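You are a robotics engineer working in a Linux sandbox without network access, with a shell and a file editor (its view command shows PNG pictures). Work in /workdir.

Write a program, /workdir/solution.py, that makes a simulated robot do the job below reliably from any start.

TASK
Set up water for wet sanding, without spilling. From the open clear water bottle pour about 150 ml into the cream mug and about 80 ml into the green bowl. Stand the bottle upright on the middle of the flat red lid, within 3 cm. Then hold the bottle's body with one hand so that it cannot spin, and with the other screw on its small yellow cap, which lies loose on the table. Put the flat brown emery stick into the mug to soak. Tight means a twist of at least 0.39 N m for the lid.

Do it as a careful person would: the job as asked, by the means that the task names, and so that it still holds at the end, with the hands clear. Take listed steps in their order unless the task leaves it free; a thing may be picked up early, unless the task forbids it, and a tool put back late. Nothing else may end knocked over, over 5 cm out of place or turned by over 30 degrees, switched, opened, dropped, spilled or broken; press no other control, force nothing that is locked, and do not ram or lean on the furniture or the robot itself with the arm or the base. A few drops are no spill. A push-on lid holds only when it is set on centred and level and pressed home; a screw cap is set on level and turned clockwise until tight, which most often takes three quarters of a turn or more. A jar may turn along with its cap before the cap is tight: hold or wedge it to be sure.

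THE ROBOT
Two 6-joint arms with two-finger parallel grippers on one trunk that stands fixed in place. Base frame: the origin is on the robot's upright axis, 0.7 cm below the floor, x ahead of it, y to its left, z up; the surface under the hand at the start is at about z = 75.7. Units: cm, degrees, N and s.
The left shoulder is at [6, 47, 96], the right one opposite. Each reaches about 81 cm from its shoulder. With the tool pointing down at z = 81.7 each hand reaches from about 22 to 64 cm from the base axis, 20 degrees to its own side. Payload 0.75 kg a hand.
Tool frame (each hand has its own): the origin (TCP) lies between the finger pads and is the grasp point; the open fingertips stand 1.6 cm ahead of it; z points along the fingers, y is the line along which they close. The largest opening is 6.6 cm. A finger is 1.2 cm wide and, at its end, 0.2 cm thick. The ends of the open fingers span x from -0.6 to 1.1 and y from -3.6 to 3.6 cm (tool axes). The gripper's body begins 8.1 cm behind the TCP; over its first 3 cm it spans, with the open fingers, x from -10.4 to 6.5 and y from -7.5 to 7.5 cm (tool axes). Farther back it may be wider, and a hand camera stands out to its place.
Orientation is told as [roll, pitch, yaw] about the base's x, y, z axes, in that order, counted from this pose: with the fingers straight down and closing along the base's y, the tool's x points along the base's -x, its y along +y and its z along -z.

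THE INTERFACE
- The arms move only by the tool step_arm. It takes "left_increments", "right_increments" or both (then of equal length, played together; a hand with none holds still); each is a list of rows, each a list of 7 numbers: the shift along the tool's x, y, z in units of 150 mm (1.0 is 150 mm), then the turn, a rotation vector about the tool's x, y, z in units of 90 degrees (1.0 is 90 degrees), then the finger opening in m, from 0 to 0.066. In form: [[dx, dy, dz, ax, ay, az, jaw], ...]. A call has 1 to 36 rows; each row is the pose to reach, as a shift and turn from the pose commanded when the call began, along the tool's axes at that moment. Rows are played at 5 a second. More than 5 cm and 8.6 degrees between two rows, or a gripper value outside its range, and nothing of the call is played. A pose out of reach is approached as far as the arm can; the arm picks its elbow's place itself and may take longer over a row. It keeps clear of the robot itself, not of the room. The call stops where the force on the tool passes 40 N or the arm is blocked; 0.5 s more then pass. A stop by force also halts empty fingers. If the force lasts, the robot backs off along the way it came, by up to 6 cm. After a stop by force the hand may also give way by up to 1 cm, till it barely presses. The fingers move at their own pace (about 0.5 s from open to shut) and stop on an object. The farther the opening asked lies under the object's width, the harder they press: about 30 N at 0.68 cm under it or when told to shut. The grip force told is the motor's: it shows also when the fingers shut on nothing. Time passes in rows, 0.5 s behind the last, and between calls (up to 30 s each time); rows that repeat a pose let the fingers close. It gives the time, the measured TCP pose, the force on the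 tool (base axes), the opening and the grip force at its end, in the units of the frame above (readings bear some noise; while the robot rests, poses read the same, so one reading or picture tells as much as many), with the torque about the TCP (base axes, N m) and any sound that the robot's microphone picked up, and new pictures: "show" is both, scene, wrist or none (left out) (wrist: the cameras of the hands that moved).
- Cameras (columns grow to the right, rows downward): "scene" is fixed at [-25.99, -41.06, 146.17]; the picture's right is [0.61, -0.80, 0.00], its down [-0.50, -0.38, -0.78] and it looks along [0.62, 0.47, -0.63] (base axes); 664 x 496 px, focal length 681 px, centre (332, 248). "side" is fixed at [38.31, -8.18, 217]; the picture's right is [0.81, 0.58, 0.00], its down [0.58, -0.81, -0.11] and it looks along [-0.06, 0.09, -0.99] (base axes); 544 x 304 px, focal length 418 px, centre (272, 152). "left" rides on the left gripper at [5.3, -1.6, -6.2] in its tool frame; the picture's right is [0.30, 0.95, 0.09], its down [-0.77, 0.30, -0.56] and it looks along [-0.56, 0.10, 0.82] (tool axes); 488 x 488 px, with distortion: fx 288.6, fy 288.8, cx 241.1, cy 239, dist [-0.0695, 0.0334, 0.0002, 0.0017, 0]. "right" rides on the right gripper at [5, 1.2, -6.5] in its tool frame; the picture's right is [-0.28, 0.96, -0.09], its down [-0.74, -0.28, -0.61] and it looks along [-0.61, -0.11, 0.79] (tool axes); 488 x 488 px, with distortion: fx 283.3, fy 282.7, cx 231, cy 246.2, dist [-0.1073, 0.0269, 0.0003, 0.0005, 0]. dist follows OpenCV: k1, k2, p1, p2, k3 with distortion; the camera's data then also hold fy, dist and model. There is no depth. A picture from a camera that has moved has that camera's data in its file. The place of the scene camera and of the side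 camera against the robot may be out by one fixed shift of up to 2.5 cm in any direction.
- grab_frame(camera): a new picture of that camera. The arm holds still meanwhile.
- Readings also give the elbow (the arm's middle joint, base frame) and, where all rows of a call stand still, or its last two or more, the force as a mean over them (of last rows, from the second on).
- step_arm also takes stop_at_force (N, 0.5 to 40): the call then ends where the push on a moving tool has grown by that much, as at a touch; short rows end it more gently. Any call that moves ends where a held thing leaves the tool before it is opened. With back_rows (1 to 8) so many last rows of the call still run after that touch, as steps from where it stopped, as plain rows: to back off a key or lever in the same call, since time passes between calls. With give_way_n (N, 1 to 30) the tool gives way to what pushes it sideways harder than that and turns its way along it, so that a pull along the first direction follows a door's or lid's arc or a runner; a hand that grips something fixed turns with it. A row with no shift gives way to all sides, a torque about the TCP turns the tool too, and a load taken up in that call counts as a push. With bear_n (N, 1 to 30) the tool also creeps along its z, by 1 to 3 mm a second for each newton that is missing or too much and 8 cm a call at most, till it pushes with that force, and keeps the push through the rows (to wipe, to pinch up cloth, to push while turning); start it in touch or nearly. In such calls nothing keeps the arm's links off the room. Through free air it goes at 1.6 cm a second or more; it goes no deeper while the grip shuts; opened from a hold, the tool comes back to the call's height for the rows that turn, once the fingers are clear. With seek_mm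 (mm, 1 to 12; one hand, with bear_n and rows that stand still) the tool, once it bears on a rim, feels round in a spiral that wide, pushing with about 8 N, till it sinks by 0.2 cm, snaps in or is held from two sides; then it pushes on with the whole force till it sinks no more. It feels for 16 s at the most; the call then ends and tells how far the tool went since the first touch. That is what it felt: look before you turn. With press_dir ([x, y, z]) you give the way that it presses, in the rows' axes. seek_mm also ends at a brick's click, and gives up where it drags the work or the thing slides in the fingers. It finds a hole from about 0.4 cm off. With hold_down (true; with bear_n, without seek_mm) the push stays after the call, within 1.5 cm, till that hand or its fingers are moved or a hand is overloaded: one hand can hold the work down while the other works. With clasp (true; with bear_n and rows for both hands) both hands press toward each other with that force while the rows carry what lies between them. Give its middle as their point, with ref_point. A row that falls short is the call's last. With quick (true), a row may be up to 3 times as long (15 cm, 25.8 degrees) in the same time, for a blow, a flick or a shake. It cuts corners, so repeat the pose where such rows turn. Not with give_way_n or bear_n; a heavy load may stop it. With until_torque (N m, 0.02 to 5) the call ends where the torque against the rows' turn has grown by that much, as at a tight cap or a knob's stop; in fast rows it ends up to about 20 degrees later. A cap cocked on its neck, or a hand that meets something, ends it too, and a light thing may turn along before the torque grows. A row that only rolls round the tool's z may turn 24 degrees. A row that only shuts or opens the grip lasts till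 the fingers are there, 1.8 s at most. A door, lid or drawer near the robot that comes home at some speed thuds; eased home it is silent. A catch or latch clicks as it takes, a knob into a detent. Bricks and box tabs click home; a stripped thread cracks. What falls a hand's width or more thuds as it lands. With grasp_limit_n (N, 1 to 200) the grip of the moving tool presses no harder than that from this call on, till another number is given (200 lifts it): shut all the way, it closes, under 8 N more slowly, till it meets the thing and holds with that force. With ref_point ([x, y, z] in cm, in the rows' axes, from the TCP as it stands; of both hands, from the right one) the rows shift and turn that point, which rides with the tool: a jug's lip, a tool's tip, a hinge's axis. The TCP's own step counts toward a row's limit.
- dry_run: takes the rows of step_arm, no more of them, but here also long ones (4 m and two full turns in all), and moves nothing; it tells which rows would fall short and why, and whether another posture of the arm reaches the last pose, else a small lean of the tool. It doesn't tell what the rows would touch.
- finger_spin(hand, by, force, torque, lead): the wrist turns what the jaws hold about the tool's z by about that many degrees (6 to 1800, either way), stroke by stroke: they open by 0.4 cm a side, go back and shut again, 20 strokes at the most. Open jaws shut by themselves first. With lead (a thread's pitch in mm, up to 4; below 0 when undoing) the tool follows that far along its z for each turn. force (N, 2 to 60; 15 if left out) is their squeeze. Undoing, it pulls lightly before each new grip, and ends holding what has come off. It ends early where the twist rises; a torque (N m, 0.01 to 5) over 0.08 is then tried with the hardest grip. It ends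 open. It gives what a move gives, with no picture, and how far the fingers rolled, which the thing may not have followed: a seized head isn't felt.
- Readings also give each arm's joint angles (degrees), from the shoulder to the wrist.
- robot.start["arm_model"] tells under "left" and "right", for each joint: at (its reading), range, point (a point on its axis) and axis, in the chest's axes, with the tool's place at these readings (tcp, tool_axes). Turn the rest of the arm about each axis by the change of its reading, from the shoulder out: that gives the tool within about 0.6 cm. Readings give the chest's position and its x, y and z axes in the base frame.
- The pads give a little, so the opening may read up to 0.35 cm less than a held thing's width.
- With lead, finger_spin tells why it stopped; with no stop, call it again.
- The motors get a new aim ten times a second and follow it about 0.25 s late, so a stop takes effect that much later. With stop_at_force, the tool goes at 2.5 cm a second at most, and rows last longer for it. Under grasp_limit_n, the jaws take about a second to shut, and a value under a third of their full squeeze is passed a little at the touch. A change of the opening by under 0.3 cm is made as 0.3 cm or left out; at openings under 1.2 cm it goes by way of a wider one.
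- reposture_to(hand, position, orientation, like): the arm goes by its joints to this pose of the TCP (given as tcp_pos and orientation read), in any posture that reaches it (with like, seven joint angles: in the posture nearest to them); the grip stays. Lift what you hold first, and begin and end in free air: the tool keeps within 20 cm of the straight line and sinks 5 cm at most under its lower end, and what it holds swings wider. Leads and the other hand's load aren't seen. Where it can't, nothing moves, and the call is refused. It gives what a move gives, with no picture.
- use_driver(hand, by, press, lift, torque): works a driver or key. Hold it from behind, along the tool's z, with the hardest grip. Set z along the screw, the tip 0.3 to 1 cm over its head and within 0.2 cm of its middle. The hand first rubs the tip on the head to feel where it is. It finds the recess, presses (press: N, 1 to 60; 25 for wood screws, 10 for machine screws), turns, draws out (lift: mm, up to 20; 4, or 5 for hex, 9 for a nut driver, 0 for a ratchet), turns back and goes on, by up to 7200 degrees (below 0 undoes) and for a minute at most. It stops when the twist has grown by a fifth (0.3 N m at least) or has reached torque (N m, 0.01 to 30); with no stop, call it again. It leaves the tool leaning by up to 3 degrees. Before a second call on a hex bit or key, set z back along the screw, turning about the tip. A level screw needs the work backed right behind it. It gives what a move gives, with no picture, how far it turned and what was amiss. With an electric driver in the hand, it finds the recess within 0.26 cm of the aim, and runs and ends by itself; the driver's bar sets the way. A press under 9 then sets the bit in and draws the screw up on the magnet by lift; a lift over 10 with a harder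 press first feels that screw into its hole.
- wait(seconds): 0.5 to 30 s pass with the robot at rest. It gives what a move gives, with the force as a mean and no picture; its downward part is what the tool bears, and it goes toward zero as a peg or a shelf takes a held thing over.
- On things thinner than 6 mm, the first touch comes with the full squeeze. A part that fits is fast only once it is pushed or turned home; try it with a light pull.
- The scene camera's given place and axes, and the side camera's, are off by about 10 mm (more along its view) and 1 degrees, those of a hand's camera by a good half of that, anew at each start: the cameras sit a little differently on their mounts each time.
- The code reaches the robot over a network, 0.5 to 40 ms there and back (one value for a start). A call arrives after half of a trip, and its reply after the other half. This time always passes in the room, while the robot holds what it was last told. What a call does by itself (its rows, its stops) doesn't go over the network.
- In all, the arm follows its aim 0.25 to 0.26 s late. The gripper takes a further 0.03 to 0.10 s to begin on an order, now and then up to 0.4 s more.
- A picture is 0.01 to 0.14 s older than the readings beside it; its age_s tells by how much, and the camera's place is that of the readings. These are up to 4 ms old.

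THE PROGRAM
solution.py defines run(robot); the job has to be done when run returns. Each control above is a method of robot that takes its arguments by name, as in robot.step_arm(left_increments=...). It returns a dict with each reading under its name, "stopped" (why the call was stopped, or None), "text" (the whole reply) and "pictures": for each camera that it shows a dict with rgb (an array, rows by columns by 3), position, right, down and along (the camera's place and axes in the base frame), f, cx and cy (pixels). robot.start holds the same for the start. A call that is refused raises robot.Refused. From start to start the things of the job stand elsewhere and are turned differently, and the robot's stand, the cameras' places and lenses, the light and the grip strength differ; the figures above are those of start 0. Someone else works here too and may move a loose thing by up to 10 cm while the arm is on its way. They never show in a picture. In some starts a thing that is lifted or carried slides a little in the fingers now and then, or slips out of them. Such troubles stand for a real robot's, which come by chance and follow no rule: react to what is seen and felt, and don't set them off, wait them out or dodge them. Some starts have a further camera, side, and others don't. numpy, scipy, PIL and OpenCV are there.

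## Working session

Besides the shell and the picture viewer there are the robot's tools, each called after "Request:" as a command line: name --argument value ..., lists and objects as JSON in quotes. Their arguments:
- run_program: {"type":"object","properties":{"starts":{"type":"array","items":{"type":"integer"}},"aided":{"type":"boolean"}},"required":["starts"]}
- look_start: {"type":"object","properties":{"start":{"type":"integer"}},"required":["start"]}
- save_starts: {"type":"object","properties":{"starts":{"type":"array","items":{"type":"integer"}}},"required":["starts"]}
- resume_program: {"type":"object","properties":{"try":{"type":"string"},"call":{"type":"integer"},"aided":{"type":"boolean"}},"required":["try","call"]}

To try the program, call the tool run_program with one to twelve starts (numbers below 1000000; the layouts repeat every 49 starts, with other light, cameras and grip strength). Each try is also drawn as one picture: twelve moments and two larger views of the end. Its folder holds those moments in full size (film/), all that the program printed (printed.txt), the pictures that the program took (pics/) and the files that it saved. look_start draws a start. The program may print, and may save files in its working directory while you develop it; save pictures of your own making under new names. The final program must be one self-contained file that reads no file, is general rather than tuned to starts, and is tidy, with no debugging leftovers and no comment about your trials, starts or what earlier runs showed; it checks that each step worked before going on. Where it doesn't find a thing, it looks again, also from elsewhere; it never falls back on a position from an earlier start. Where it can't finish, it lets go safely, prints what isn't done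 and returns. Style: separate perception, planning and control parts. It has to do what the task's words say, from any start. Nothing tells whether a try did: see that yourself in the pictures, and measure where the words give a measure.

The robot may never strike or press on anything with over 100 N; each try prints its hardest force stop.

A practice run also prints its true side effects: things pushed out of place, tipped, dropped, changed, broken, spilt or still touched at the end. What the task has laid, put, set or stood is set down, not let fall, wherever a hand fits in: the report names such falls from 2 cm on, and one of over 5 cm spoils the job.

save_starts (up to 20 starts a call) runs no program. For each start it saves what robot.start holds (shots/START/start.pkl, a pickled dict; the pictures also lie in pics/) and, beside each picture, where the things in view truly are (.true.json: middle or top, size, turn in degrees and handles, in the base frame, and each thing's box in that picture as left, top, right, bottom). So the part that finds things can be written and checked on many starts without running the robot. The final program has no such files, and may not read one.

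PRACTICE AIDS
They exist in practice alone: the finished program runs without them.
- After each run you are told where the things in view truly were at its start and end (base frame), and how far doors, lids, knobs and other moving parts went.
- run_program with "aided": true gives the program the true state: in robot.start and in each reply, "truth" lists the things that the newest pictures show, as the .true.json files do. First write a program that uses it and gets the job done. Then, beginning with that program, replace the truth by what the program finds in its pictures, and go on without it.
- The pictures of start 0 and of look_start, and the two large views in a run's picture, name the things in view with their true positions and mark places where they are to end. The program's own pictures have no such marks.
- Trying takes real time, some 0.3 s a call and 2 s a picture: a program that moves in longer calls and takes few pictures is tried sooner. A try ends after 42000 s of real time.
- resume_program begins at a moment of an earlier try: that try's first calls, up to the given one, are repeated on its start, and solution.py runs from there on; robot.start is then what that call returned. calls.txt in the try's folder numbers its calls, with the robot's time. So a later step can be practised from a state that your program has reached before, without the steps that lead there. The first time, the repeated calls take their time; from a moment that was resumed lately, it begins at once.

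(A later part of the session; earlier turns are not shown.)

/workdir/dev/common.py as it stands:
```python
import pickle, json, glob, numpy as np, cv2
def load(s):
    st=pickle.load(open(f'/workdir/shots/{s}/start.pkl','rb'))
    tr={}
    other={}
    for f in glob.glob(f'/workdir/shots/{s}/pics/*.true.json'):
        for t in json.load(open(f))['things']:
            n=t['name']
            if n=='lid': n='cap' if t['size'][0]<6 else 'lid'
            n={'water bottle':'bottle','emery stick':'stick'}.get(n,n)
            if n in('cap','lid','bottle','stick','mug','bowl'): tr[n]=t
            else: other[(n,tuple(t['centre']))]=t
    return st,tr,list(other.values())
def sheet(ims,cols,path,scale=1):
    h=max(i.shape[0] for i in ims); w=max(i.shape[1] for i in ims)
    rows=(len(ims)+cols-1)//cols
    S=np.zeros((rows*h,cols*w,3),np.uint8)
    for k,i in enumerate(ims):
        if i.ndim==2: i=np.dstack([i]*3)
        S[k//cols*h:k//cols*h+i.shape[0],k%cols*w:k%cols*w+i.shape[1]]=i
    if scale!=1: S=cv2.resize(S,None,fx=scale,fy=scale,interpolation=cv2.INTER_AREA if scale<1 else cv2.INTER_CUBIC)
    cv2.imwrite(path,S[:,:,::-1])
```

View /workdir/tmp/a.png

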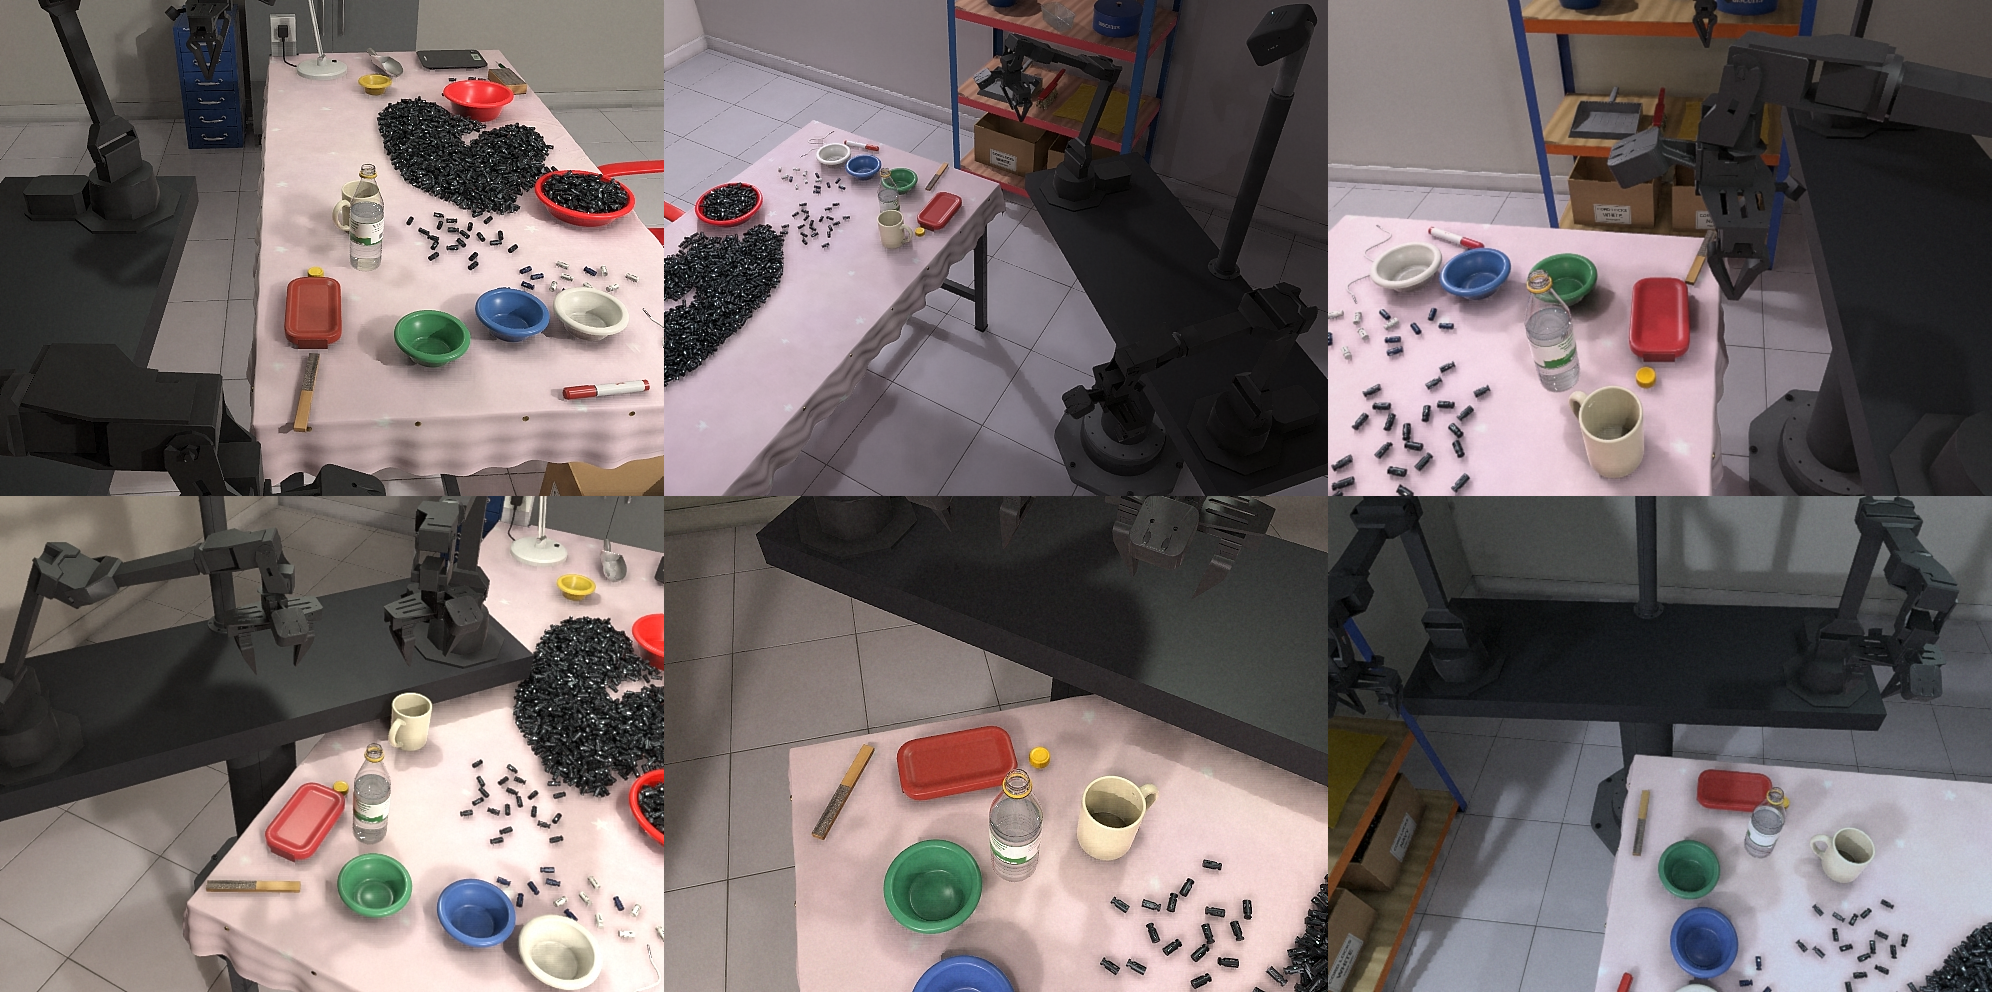

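View /workdir/tmp/b.png

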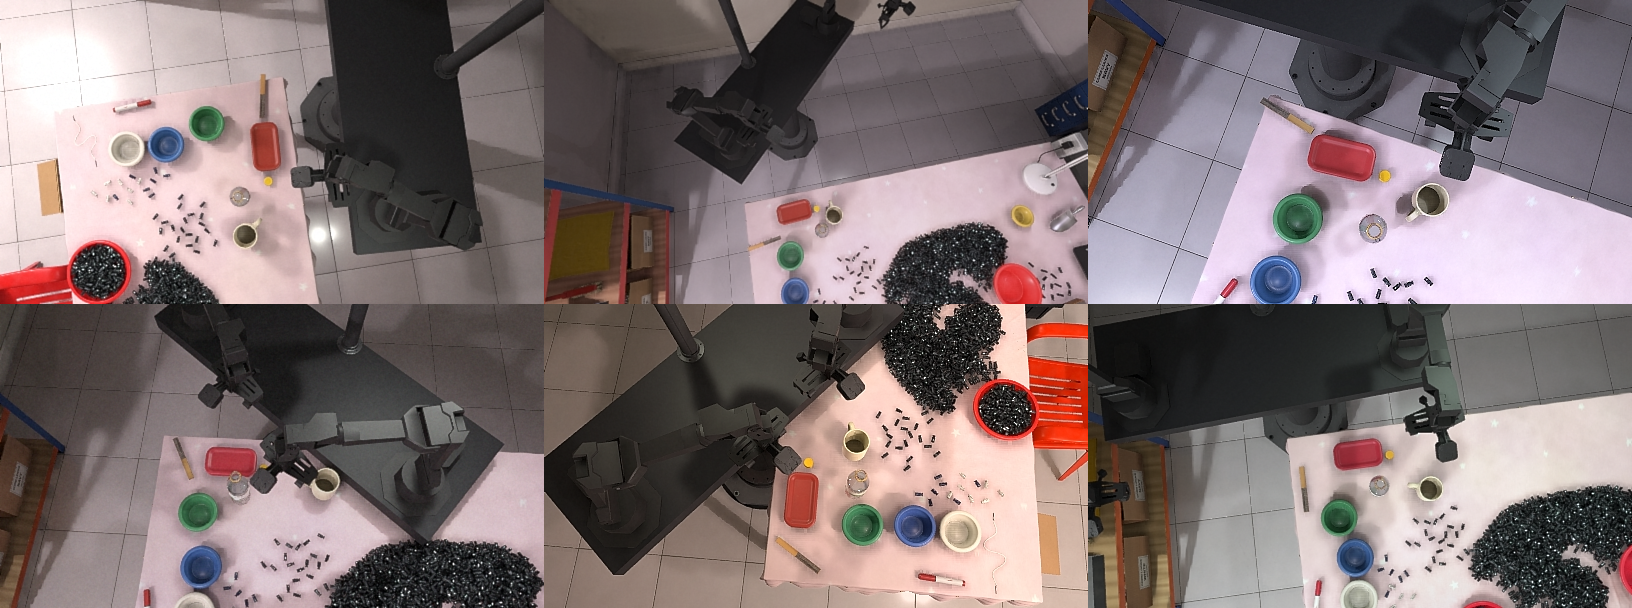

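```bash
cd /workdir/dev && cat > t3.py <<'EOF'
from common import *
L=[]
for s in range(60):
    st,tr,o=load(s)
    for c in ('scene','side','left','right'):
        for t in json.load(open(f'/workdir/shots/{s}/pics/000_{c}.true.json'))['things']:
            if t['name']=='water bottle' and 'box' in t:
                b=t['box']; L.append((b[3]-b[1],s,c,b))
L=[l for l in L if l[2] in('scene','side')]
L.sort(reverse=True)
ims=[]
for h,s,c,b in L[:10]:
    st,_,_=load(s); im=st['pictures'][c]['rgb'][max(b[1]-5,0):b[3]+5,max(0,b[0]-5):b[2]+5]
    ims.append(cv2.resize(im,None,fx=3.5,fy=3.5,interpolation=cv2.INTER_CUBIC)); print(h,s,c)
sheet(ims,5,'../tmp/a.png')
EOF
python3 t3.py
```

```text
163 21 scene
150 57 scene
145 15 scene
145 1 scene
142 52 scene
140 23 scene
138 0 scene
137 14 scene
136 50 scene
133 6 scene
```

View /workdir/tmp/a.png

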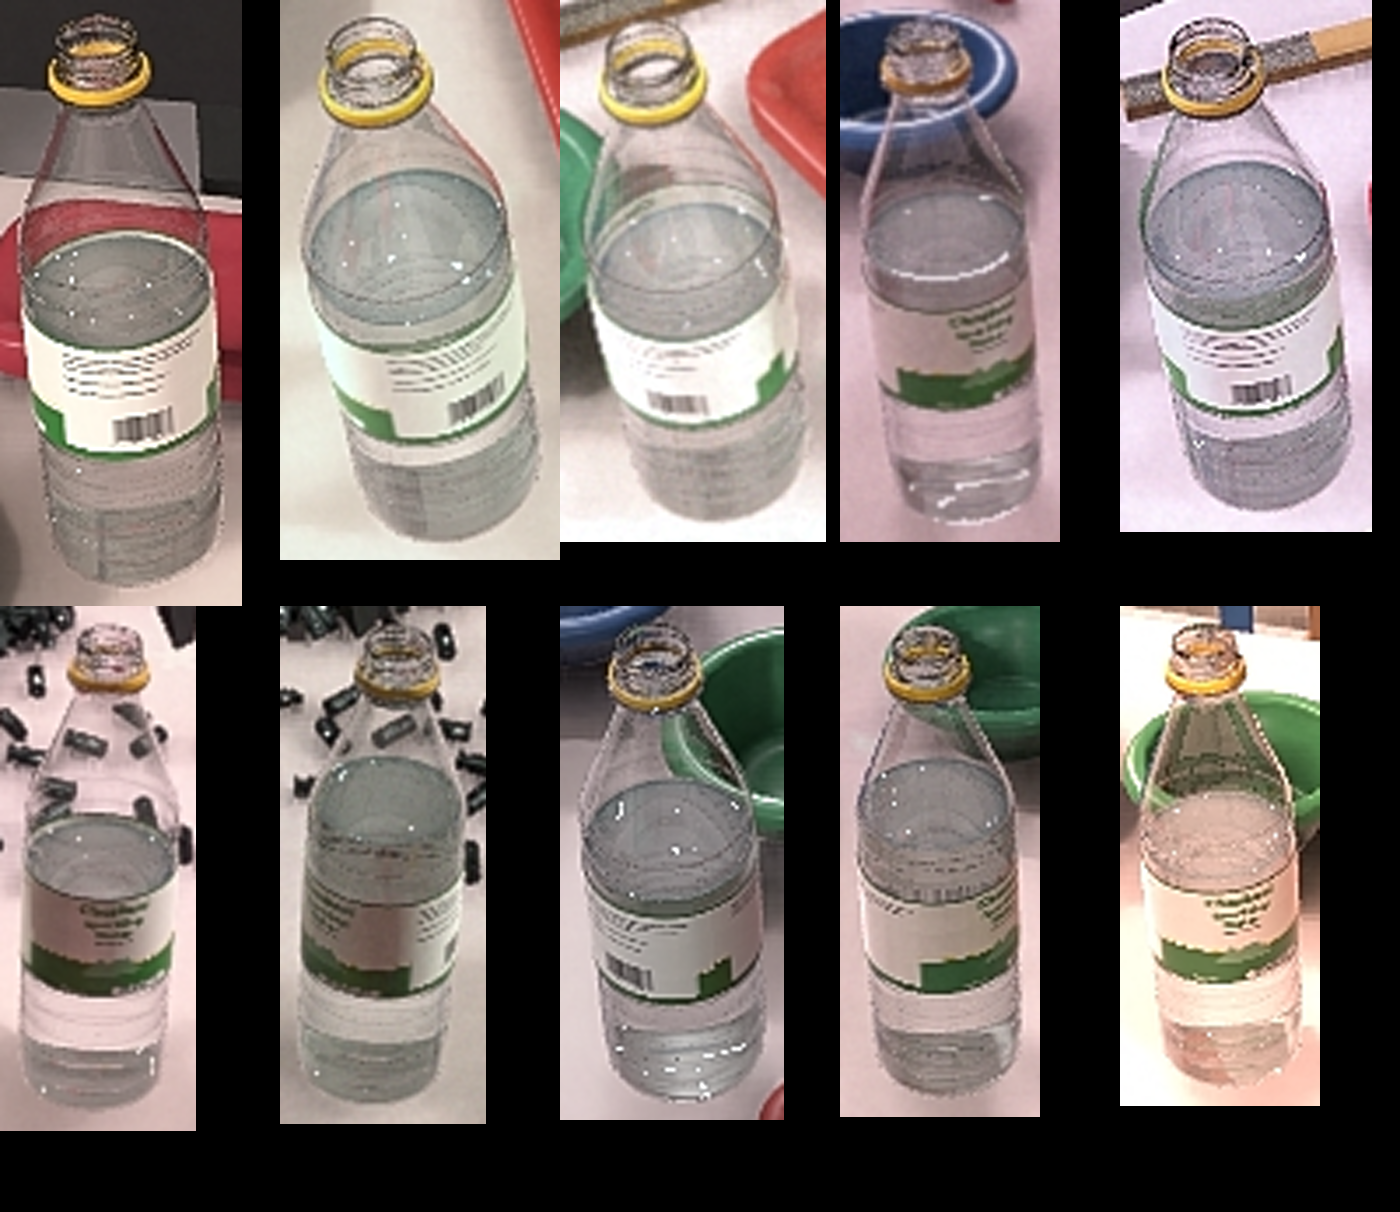

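```bash
cd /workdir/dev && cat > xlib.py <<'EOF'
import numpy as np, cv2, pickle, time
from scipy.spatial.transform import Rotation as Rot
def rot(axis,deg):
    a=np.asarray(axis,float); return Rot.from_rotvec(a/np.linalg.norm(a)*np.radians(deg)).as_matrix()
EX,EY,EZ=np.eye(3)
DOWN=np.diag([-1.,1,-1])
SIDE={'left':-1,'right':1}
def rpy2R(o): return Rot.from_euler('xyz',o,degrees=True).as_matrix()@DOWN
def R2rpy(R): return Rot.from_matrix(R@DOWN).as_euler('xyz',degrees=True)
def sh(h): return np.array([6,-47.*SIDE[h],96])
L1,L2,L3,OFF=30.594,30.,20.,11.31
def fk(h,q):
    s=SIDE[h]; A=rot(EZ,s*q[0]); e=sh(h)+A@rot(EY,q[1]+OFF)@EZ*L1
    B=A@rot(EY,q[1]+q[2]); w=e+B@EZ*L2
    R=B@rot(EZ,s*q[3])@rot(EY,q[4])@rot(EZ,s*q[5])
    return w+R[:,2]*L3,R
LO=np.array([-175,-104,2,-175,-105,-175.]);HI=np.array([175,70,178,175,126,175.])
def ik(h,p,R):
    s=SIDE[h]; w=p-R[:,2]*L3-sh(h); az=np.degrees(np.arctan2(w[1],w[0])); r=np.hypot(w[0],w[1]); d=np.hypot(r,w[2])
    if d>L1+L2-0.01: return []
    a=np.degrees(np.arctan2(r,w[2])); b=np.degrees(np.arccos((L1**2+d*d-L2**2)/(2*L1*d))); c=np.degrees(np.arccos((L2**2+d*d-L1**2)/(2*L2*d)))
    q1=a-b-OFF; q2=a+c-q1
    M=(rot(EZ,az)@rot(EY,a+c)).T@R
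    out=[]
    for sg in (1,-1):
        q4=sg*np.degrees(np.arccos(np.clip(M[2,2],-1,1)))
        q3=np.degrees(np.arctan2(sg*M[1,2],sg*M[0,2])); q5=np.degrees(np.arctan2(sg*M[2,1],-sg*M[2,0]))
        q=np.array([s*az,q1,q2,s*q3,q4,s*q5])
        if np.all(q>=LO) and np.all(q<=HI): out.append(q)
    return out
def tool(az,pitch,roll=0):
    return rot(EZ,az)@rot(EY,90+pitch)@rot(EZ,roll)
class Bot:
    def __init__(s,robot):
        s.r=robot; s.last=robot.start; s.log=[('start',{},robot.start)]
        s.cmd={h:s.pose(h) for h in SIDE}; s.jaw={h:robot.start[h+'_opening'] for h in SIDE}
        s.truth={}; s.upd(robot.start)
    def upd(s,o):
        T=o.get('truth') or []
        if isinstance(T,dict): T=T.get('things',[])
        for t in T:
            n=t['name']
            if n=='lid': n='cap' if t['size'][0]<6 else 'lid'
            n={'water bottle':'bottle','emery stick':'stick'}.get(n,n)
            s.truth[n]=t
    def pose(s,h): return np.array(s.last[h+'_tcp_pos']),rpy2R(s.last[h+'_orientation'])
    def q(s,h): return np.delete(np.array(s.last[h+'_joint angles']),2)
    def call(s,name,tag='',**k):
        o=getattr(s.r,name)(**k)
        s.log.append((name,dict(k,tag=tag,cmd=dict(s.cmd)),o)); s.upd(o)
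        if 'left_tcp_pos' in o: s.last=o
        return o
    def path(s,h,poses,jaw=None,tag='',**k):
        if jaw is not None: s.jaw[h]=jaw
        show=k.pop('show',None)
        for i in range(0,len(poses),36):
            p0,R0=s.cmd[h]; part=poses[i:i+36]
            rows=[[*(R0.T@(p-p0)/15),*(Rot.from_matrix(R0.T@R).as_rotvec()/(np.pi/2)),min(s.jaw[h]/100,.066)] for p,R in part]
            rows=[[float(x) for x in r] for r in rows]
            s.cmd[h]=part[-1]
            kk=dict(k)
            if show and i+36>=len(poses): kk['show']=show
            o=s.call('step_arm',tag=tag,**{h+'_increments':rows},**kk)
            if o['stopped']:
                print('STOP',o['stopped']); s.cmd[h]=s.pose(h); break
        s.report(h,tag,poses[-1])
        return o
    def report(s,h,tag,want):
        p,R=s.pose(h); o=s.last
        print(f"[{len(s.log)-1}] t={o['clock']} {tag} {h} p={p} err={np.round(p-want[0],2)} rerr={np.round(Rot.from_matrix(R@want[1].T).as_rotvec(degrees=True),1)} q={s.q(h)} F={o[h+'_wrist_force']} T={o[h+'_torque']} jaw={o[h+'_opening']} {o[h+'_finger_force']}")
    def line(s,h,p,R=None,v=2.5,w=7,hold=1,**k):
        p0,R0=s.cmd[h]; p=np.array(p,float); R=R0 if R is None else R
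        rv=Rot.from_matrix(R@R0.T).as_rotvec()
        n=int(max(1,np.ceil(np.linalg.norm(p-p0)/v),np.ceil(np.degrees(np.linalg.norm(rv))/w)))
        P=[(p0+(p-p0)*t,Rot.from_rotvec(rv*t).as_matrix()@R0) for t in np.arange(1,n+1)/n]
        return s.path(h,P+[P[-1]]*hold,**k)
    def joint(s,h,q,**k):
        q0=s.q(h)
        for n in range(2,200):
            P=[fk(h,q0+(q-q0)*t) for t in np.arange(0,n+1)/n]
            if all(np.linalg.norm(a[0]-b[0])<3 and Rot.from_matrix(a[1].T@b[1]).magnitude()<np.radians(6) for a,b in zip(P,P[1:])): break
        return s.path(h,P[1:]+P[-1:],**k)
    def goto(s,h,p,R,**k):
        Q=ik(h,np.array(p,float),R); q0=s.q(h)
        q=min(Q,key=lambda q:np.abs(q-q0)[[3,5]].sum())
        return s.joint(h,q,**k)
    def grab(s,c,tag=''): return s.call('grab_frame',tag=tag,camera=c)
    def save(s): pickle.dump(s.log,open('log.pkl','wb'))
def run(robot):
    b=Bot(robot)
    try: main(b)
    except Exception:
        import traceback; print(traceback.format_exc())
    b.save()
EOF
cat > e1.py <<'EOF'
def main(b):
    print(b.last.get('truth'))
    h='right'
    B=np.array(b.truth['bottle']['centre']); z0=b.truth['bottle']['foot_top_z'][0]
    d=B-sh(h); az=np.degrees(np.arctan2(d[1],d[0]))
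    R=tool(az,10); G=np.array([B[0],B[1],z0+10])
    o=b.line('left',b.cmd['left'][0]+[0,8,5],show='wrist',tag='leftaway')
    print(o['text']); print(list(o))
    b.line(h,b.cmd[h][0]+[0,-8,5],show='wrist',tag='up')
    b.goto(h,G-R[:,2]*12+[0,0,15],R,show='both',tag='high')
    b.line(h,G-R[:,2]*12,show='wrist',tag='pre12')
    b.line(h,G-R[:,2]*8,show='wrist',tag='pre8')
    b.line(h,G-R[:,2]*5.5,show='both',tag='pre5')
    o=b.grab('side'); print(list(o), o['text'])
    for j in (4,2,0,6.6):
        b.line(h,G-R[:,2]*8,jaw=j,hold=3,show='wrist',tag='jaw')
EOF
cat xlib.py e1.py > ../solution.py
```

```text
(no output)
```

Request:
run_program --starts '[0]' --aided true

```text
start 0: the program ran to its end; ended at 17 s after 11 calls; force stops 0; side effects: none; picture: runs/004_start0/film.png
truly, at the start (base frame, cm): water bottle middle [39.0, -1.1, 86.4], turned -104.0 degrees; mug middle [36.8, 25.7, 80.5], turned 101.0 degrees; bowl middle [43.7, -20.9, 78.0], turned 14.0 degrees; lid middle [25.9, -11.2, 77.6], turned 84.0 degrees; emery stick middle [28.9, -26.6, 76.2], turned -163.0 degrees; lid middle [28.0, 0.2, 76.4], turned 97.0 degrees; springless cord lock middle [51.7, 16.2, 76.3], turned 58.0 degrees; cord lock button middle [52.3, 17.1, 76.3], slid to -0.0 (shut 0.0, open 0.4); cord lock button middle [53.1, 12.4, 76.3], slid to -0.0 (shut 0.0, open 0.4); blocked cord lock middle [53.8, 11.5, 76.3], turned -144.0 degrees; cord lock button middle [54.2, 9.5, 76.3], slid to -0.0 (shut 0.0, open 0.4); cord lock middle [53.2, 2.7, 76.3], turned 34.0 degrees; blocked cord lock middle [54.1, 6.0, 76.3], turned 143.0 degrees; cord lock button middle [54.8, 6.9, 76.3], slid to -0.0 (shut 0.0, open 0.4); cord lock middle [55.1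, 8.8, 76.3], turned -129.0 degrees; cord lock button middle [56.8, 4.9, 76.3], slid to -0.0 (shut 0.0, open 0.4)
truly, at the end (base frame, cm): water bottle middle [39.0, -1.1, 86.4], turned -104.0 degrees; mug middle [36.8, 25.7, 80.5], turned 101.0 degrees; bowl middle [43.7, -20.9, 78.0], turned 14.0 degrees; lid middle [25.9, -11.2, 77.6], turned 84.0 degrees; emery stick middle [28.9, -26.6, 76.2], turned -163.0 degrees; lid middle [28.0, 0.2, 76.4], turned 97.0 degrees; cord lock button middle [52.3, 2.1, 76.3], slid to -0.0 (shut 0.0, open 0.4); cord lock middle [53.2, 2.7, 76.3], turned 34.0 degrees; blocked cord lock middle [54.1, 6.0, 76.3], turned 143.0 degrees; cord lock button middle [54.8, 6.9, 76.3], slid to -0.0 (shut 0.0, open 0.4); cord lock button middle [59.0, -2.4, 76.3], slid to -0.0 (shut 0.0, open 0.4); cord lock button middle [56.8, 4.9, 76.3], slid to -0.0 (shut 0.0, open 0.4); springless cord lock middle [59.9, -1.7, 76.3], turned -55.0 degrees; cord lock middle [57.9, 4.8, 76.3], turned -94.0 degrees; cord lock button middle [60.1, 0.5, 76.3], slid to -0.0 (shut 0.0, open 0.4); blocked cord lock middle [53.8, 11.5, 76.3], turned -144.0 degrees
truly, parts that move: cord lock button slides from 0 (shut) to 4 (open) mm: -0 at the start, -0 to -0 on the way, -0 at the end
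98.2, 60.1]
right_elbow: [12.5, -35.69, 123.7]
left joints allow a turn about the tool's z of: [220.0, -120.0]
chest position: [-0.01, 0.02, 96.0]
chest axes: [[1.0, 0.0, 0.0], [0.0, 1.0, 0.0], [0.0, 0.0, 1.0]]
['stopped', 'text', 'clock', 'left_tcp_pos', 'left_orientation', 'left_wrist_force', 'left_torque', 'left_opening', 'left_finger_force', 'left_joint angles', 'left_elbow', 'right_tcp_pos', 'right_orientation', 'right_wrist_force', 'right_torque', 'right_opening', 'right_finger_force', 'right_joint angles', 'right_elbow', "left joints allow a turn about the tool's z of", 'chest position', 'chest axes', 'truth', 'pictures']
[2] t=3.1 up right p=[ 27.42 -17.63 111.88] err=[ 0.27  0.46 -0.73] rerr=[-0.5  0.5  0. ] q=[ 53.9   2.9  75.1   0.  103.3  53.9] F=[9.5, 15.0, 7.0] T=[0.33, -0.33, -0.07] jaw=6.6 0.1
[3] t=7.3 high right p=[ 32.13 -10.44 102.19] err=[ 0.03  0.26 -0.59] rerr=[-0.9  0.8  0.1] q=[ 5.450e+01 -5.100e+00  1.377e+02  1.000e-01 -3.140e+01  1.000e-01] F=[8.7, 11.9, -4.0] T=[-0.35, 0.29, -0.05] jaw=6.6 0.0
[4] t=9.3 pre12 right p=[ 31.98 -10.73  88.24] err=[-0.12 -0.03  0.46] rerr=[0.3 0.  0.2] q=[ 5.430e+01  2.460e+01  1.418e+02 -1.000e-01 -6.660e+01  2.000e-01] F=[-3.8, -4.9, 9.3] T=[-0.39, 0.31, -0.02] jaw=6.6 0.0
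[5] t=10.4 pre8 right p=[34.41 -7.52 87.5 ] err=[ 0.01 -0.02  0.41] rerr=[ 0.5 -0.2  0. ] q=[ 5.430e+01  2.900e+01  1.332e+02  0.000e+00 -6.270e+01  1.000e-01] F=[-5.1, -9.6, 7.3] T=[0.34, -0.28, 0.03] jaw=6.6 0.0
[6] t=11.3 pre5 right p=[35.84 -5.48 87.32] err=[0.   0.02 0.66] rerr=[ 0.5 -0.2  0. ] q=[ 5.430e+01  3.120e+01  1.277e+02  0.000e+00 -5.940e+01  1.000e-01] F=[-4.4, -8.7, 7.7] T=[0.36, -0.27, 0.06] jaw=6.6 0.0
['stopped', 'text', 'taken', 'truth', 'pictures'] taken
[8] t=12.7 jaw right p=[34.37 -7.4  86.02] err=[-0.03  0.1  -1.07] rerr=[-1.2  1.  -0.1] q=[ 54.5  30.7 132.5   0.3 -61.5   0. ] F=[6.3, 7.7, -12.3] T=[-0.4, 0.28, -0.02] jaw=4.0 0.0
[9] t=14.2 jaw right p=[34.31 -7.5  86.03] err=[-0.09 -0.   -1.06] rerr=[-1.1  1.  -0.1] q=[ 54.5  30.7 132.7   0.4 -61.8   0. ] F=[5.9, 5.7, -12.2] T=[-0.32, 0.12, 0.09] jaw=2.01 0.0
[10] t=15.7 jaw right p=[34.31 -7.49 86.06] err=[-0.09  0.01 -1.03] rerr=[-1.   1.  -0.2] q=[ 5.450e+01  3.070e+01  1.327e+02  4.000e-01 -6.190e+01  1.000e-01] F=[5.9, 7.0, -11.7] T=[-0.43, 0.23, 0.12] jaw=0.0 23.1
[11] t=17.5 jaw right p=[34.33 -7.47 86.15] err=[-0.07  0.03 -0.94] rerr=[-0.9  0.9 -0.3] q=[ 54.6  30.7 132.6   0.6 -62.1   0. ] F=[5.6, 5.5, -9.0] T=[-0.39, 0.21, 0.04] jaw=6.56 0.0
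```

```bash
cd /workdir/runs/004_start0 && ls . pics film && head -c 700 printed.txt && cat calls.txt | cut -c1-200 && cd /workdir/dev && cat >> common.py <<'EOF'
def runlog(n):
    d=sorted(glob.glob(f'/workdir/runs/{int(n):03d}_*'))[0]
    return pickle.load(open(d+'/log.pkl','rb'))
def pics(L,cams=None,tags=None):
    out=[]
    for i,(n,k,o) in enumerate(L):
        for c,p in (o.get('pictures') or {}).items():
            if (cams is None or c in cams) and (tags is None or k.get('tag') in tags or i in tags): out.append((i,k.get('tag'),c,p))
    return out
def lab(im,t):
    im=np.ascontiguousarray(im).copy(); cv2.putText(im,t,(3,14),0,.5,(0,0,0),3); cv2.putText(im,t,(3,14),0,.5,(255,255,0),1); return im
def truth(o):
    T={}
    for t in o.get('truth') or []:
        n=t['name']
        if n=='lid': n='cap' if t['size'][0]<6 else 'lid'
        T[{'water bottle':'bottle','emery stick':'stick'}.get(n,n)]=t
    return T
EOF
cat > sh.py <<'EOF'
import sys
from common import *
L=runlog(sys.argv[1]); cams=sys.argv[2].split(',') if sys.argv[2]!='all' else None
tags=[int(t) if t.isdigit() else t for t in sys.argv[3].split(',')] if len(sys.argv)>3 and sys.argv[3]!='all' else None
cols=int(sys.argv[4]) if len(sys.argv)>4 else 4
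sc=float(sys.argv[5]) if len(sys.argv)>5 else 1
sheet([lab(p['rgb'],f'{i} {t} {c}') for i,t,c,p in pics(L,cams,tags)],cols,'/workdir/tmp/a.png',sc)
EOF
python3 sh.py 4 right 3,4,5,6,9,10 3
```

```text
.:
calls.txt
film
film.png
log.pkl
pics
printed.txt
solution.py

film:
00_0s.png
01_0s.png
02_7s.png
03_7s.png
04_7s.png
05_11s.png
06_11s.png
07_17s.png
08_17s.png
09_17s.png
10_17s.png
11_17s.png

pics:
000_left.json
000_left.png
000_right.json
000_right.png
000_scene.json
000_scene.png
000_side.json
000_side.png
001_left.json
001_left.png
002_right.json
002_right.png
003_right.json
003_right.png
003_scene.json
003_scene.png
004_right.json
004_right.png
005_right.json
005_right.png
006_right.json
006_right.png
006_scene.json
006_scene.png
007_side.json
007_side.png
008_right.json
008_right.png
009_right.json
009_right.png
010_right.json
010_right.png
011_right.json
011_right.png
[{'name': 'water bottle', 'centre': [39.0, -1.1, 86.4], 'size': [6.4, 6.4, 21.3], 'yaw': -104.0, 'tilt': 0, 'foot_top_z': [75.7, 97.0]}, {'name': 'mug', 'centre': [36.8, 25.7, 80.5], 'size': [11.6, 7.8, 9.5], 'yaw': 101.0, 'tilt': 0, 'foot_top_z': [75.7, 85.2], 'handles': [[35.8, 31.0, 81.3]]}, {'name': 'bowl', 'centre': [43.7, -20.9, 78.0], 'size': [12.4, 12.4, 4.5], 'yaw': 14.0, 'tilt': 0, 'foot_top_z': [75.7, 80.2]}, {'name': 'lid', 'centre': [25.9, -11.2, 77.6], 'size': [17.0, 9.8, 1.7], 'yaw': 84.0, 'tilt': 0, 'foot_top_z': [76.7, 78.4]}, {'name': 'emery stick', 'centre': [28.9, -26.6, 76.2], 'size': [16.0, 1.8, 1.0], 'yaw': -163.0, 'tilt': 0, 'foot_top_z': [75.7, 76.7]}, {'name': 'lid'1 1.6 s step_arm
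2 3.1 s step_arm
3 7.3 s step_arm
4 9.3 s step_arm
5 10.4 s step_arm
6 11.3 s step_arm
7 11.3 s grab_frame
8 12.7 s step_arm
9 14.2 s step_arm
10 15.7 s step_arm
11 17.5 s step_arm
```

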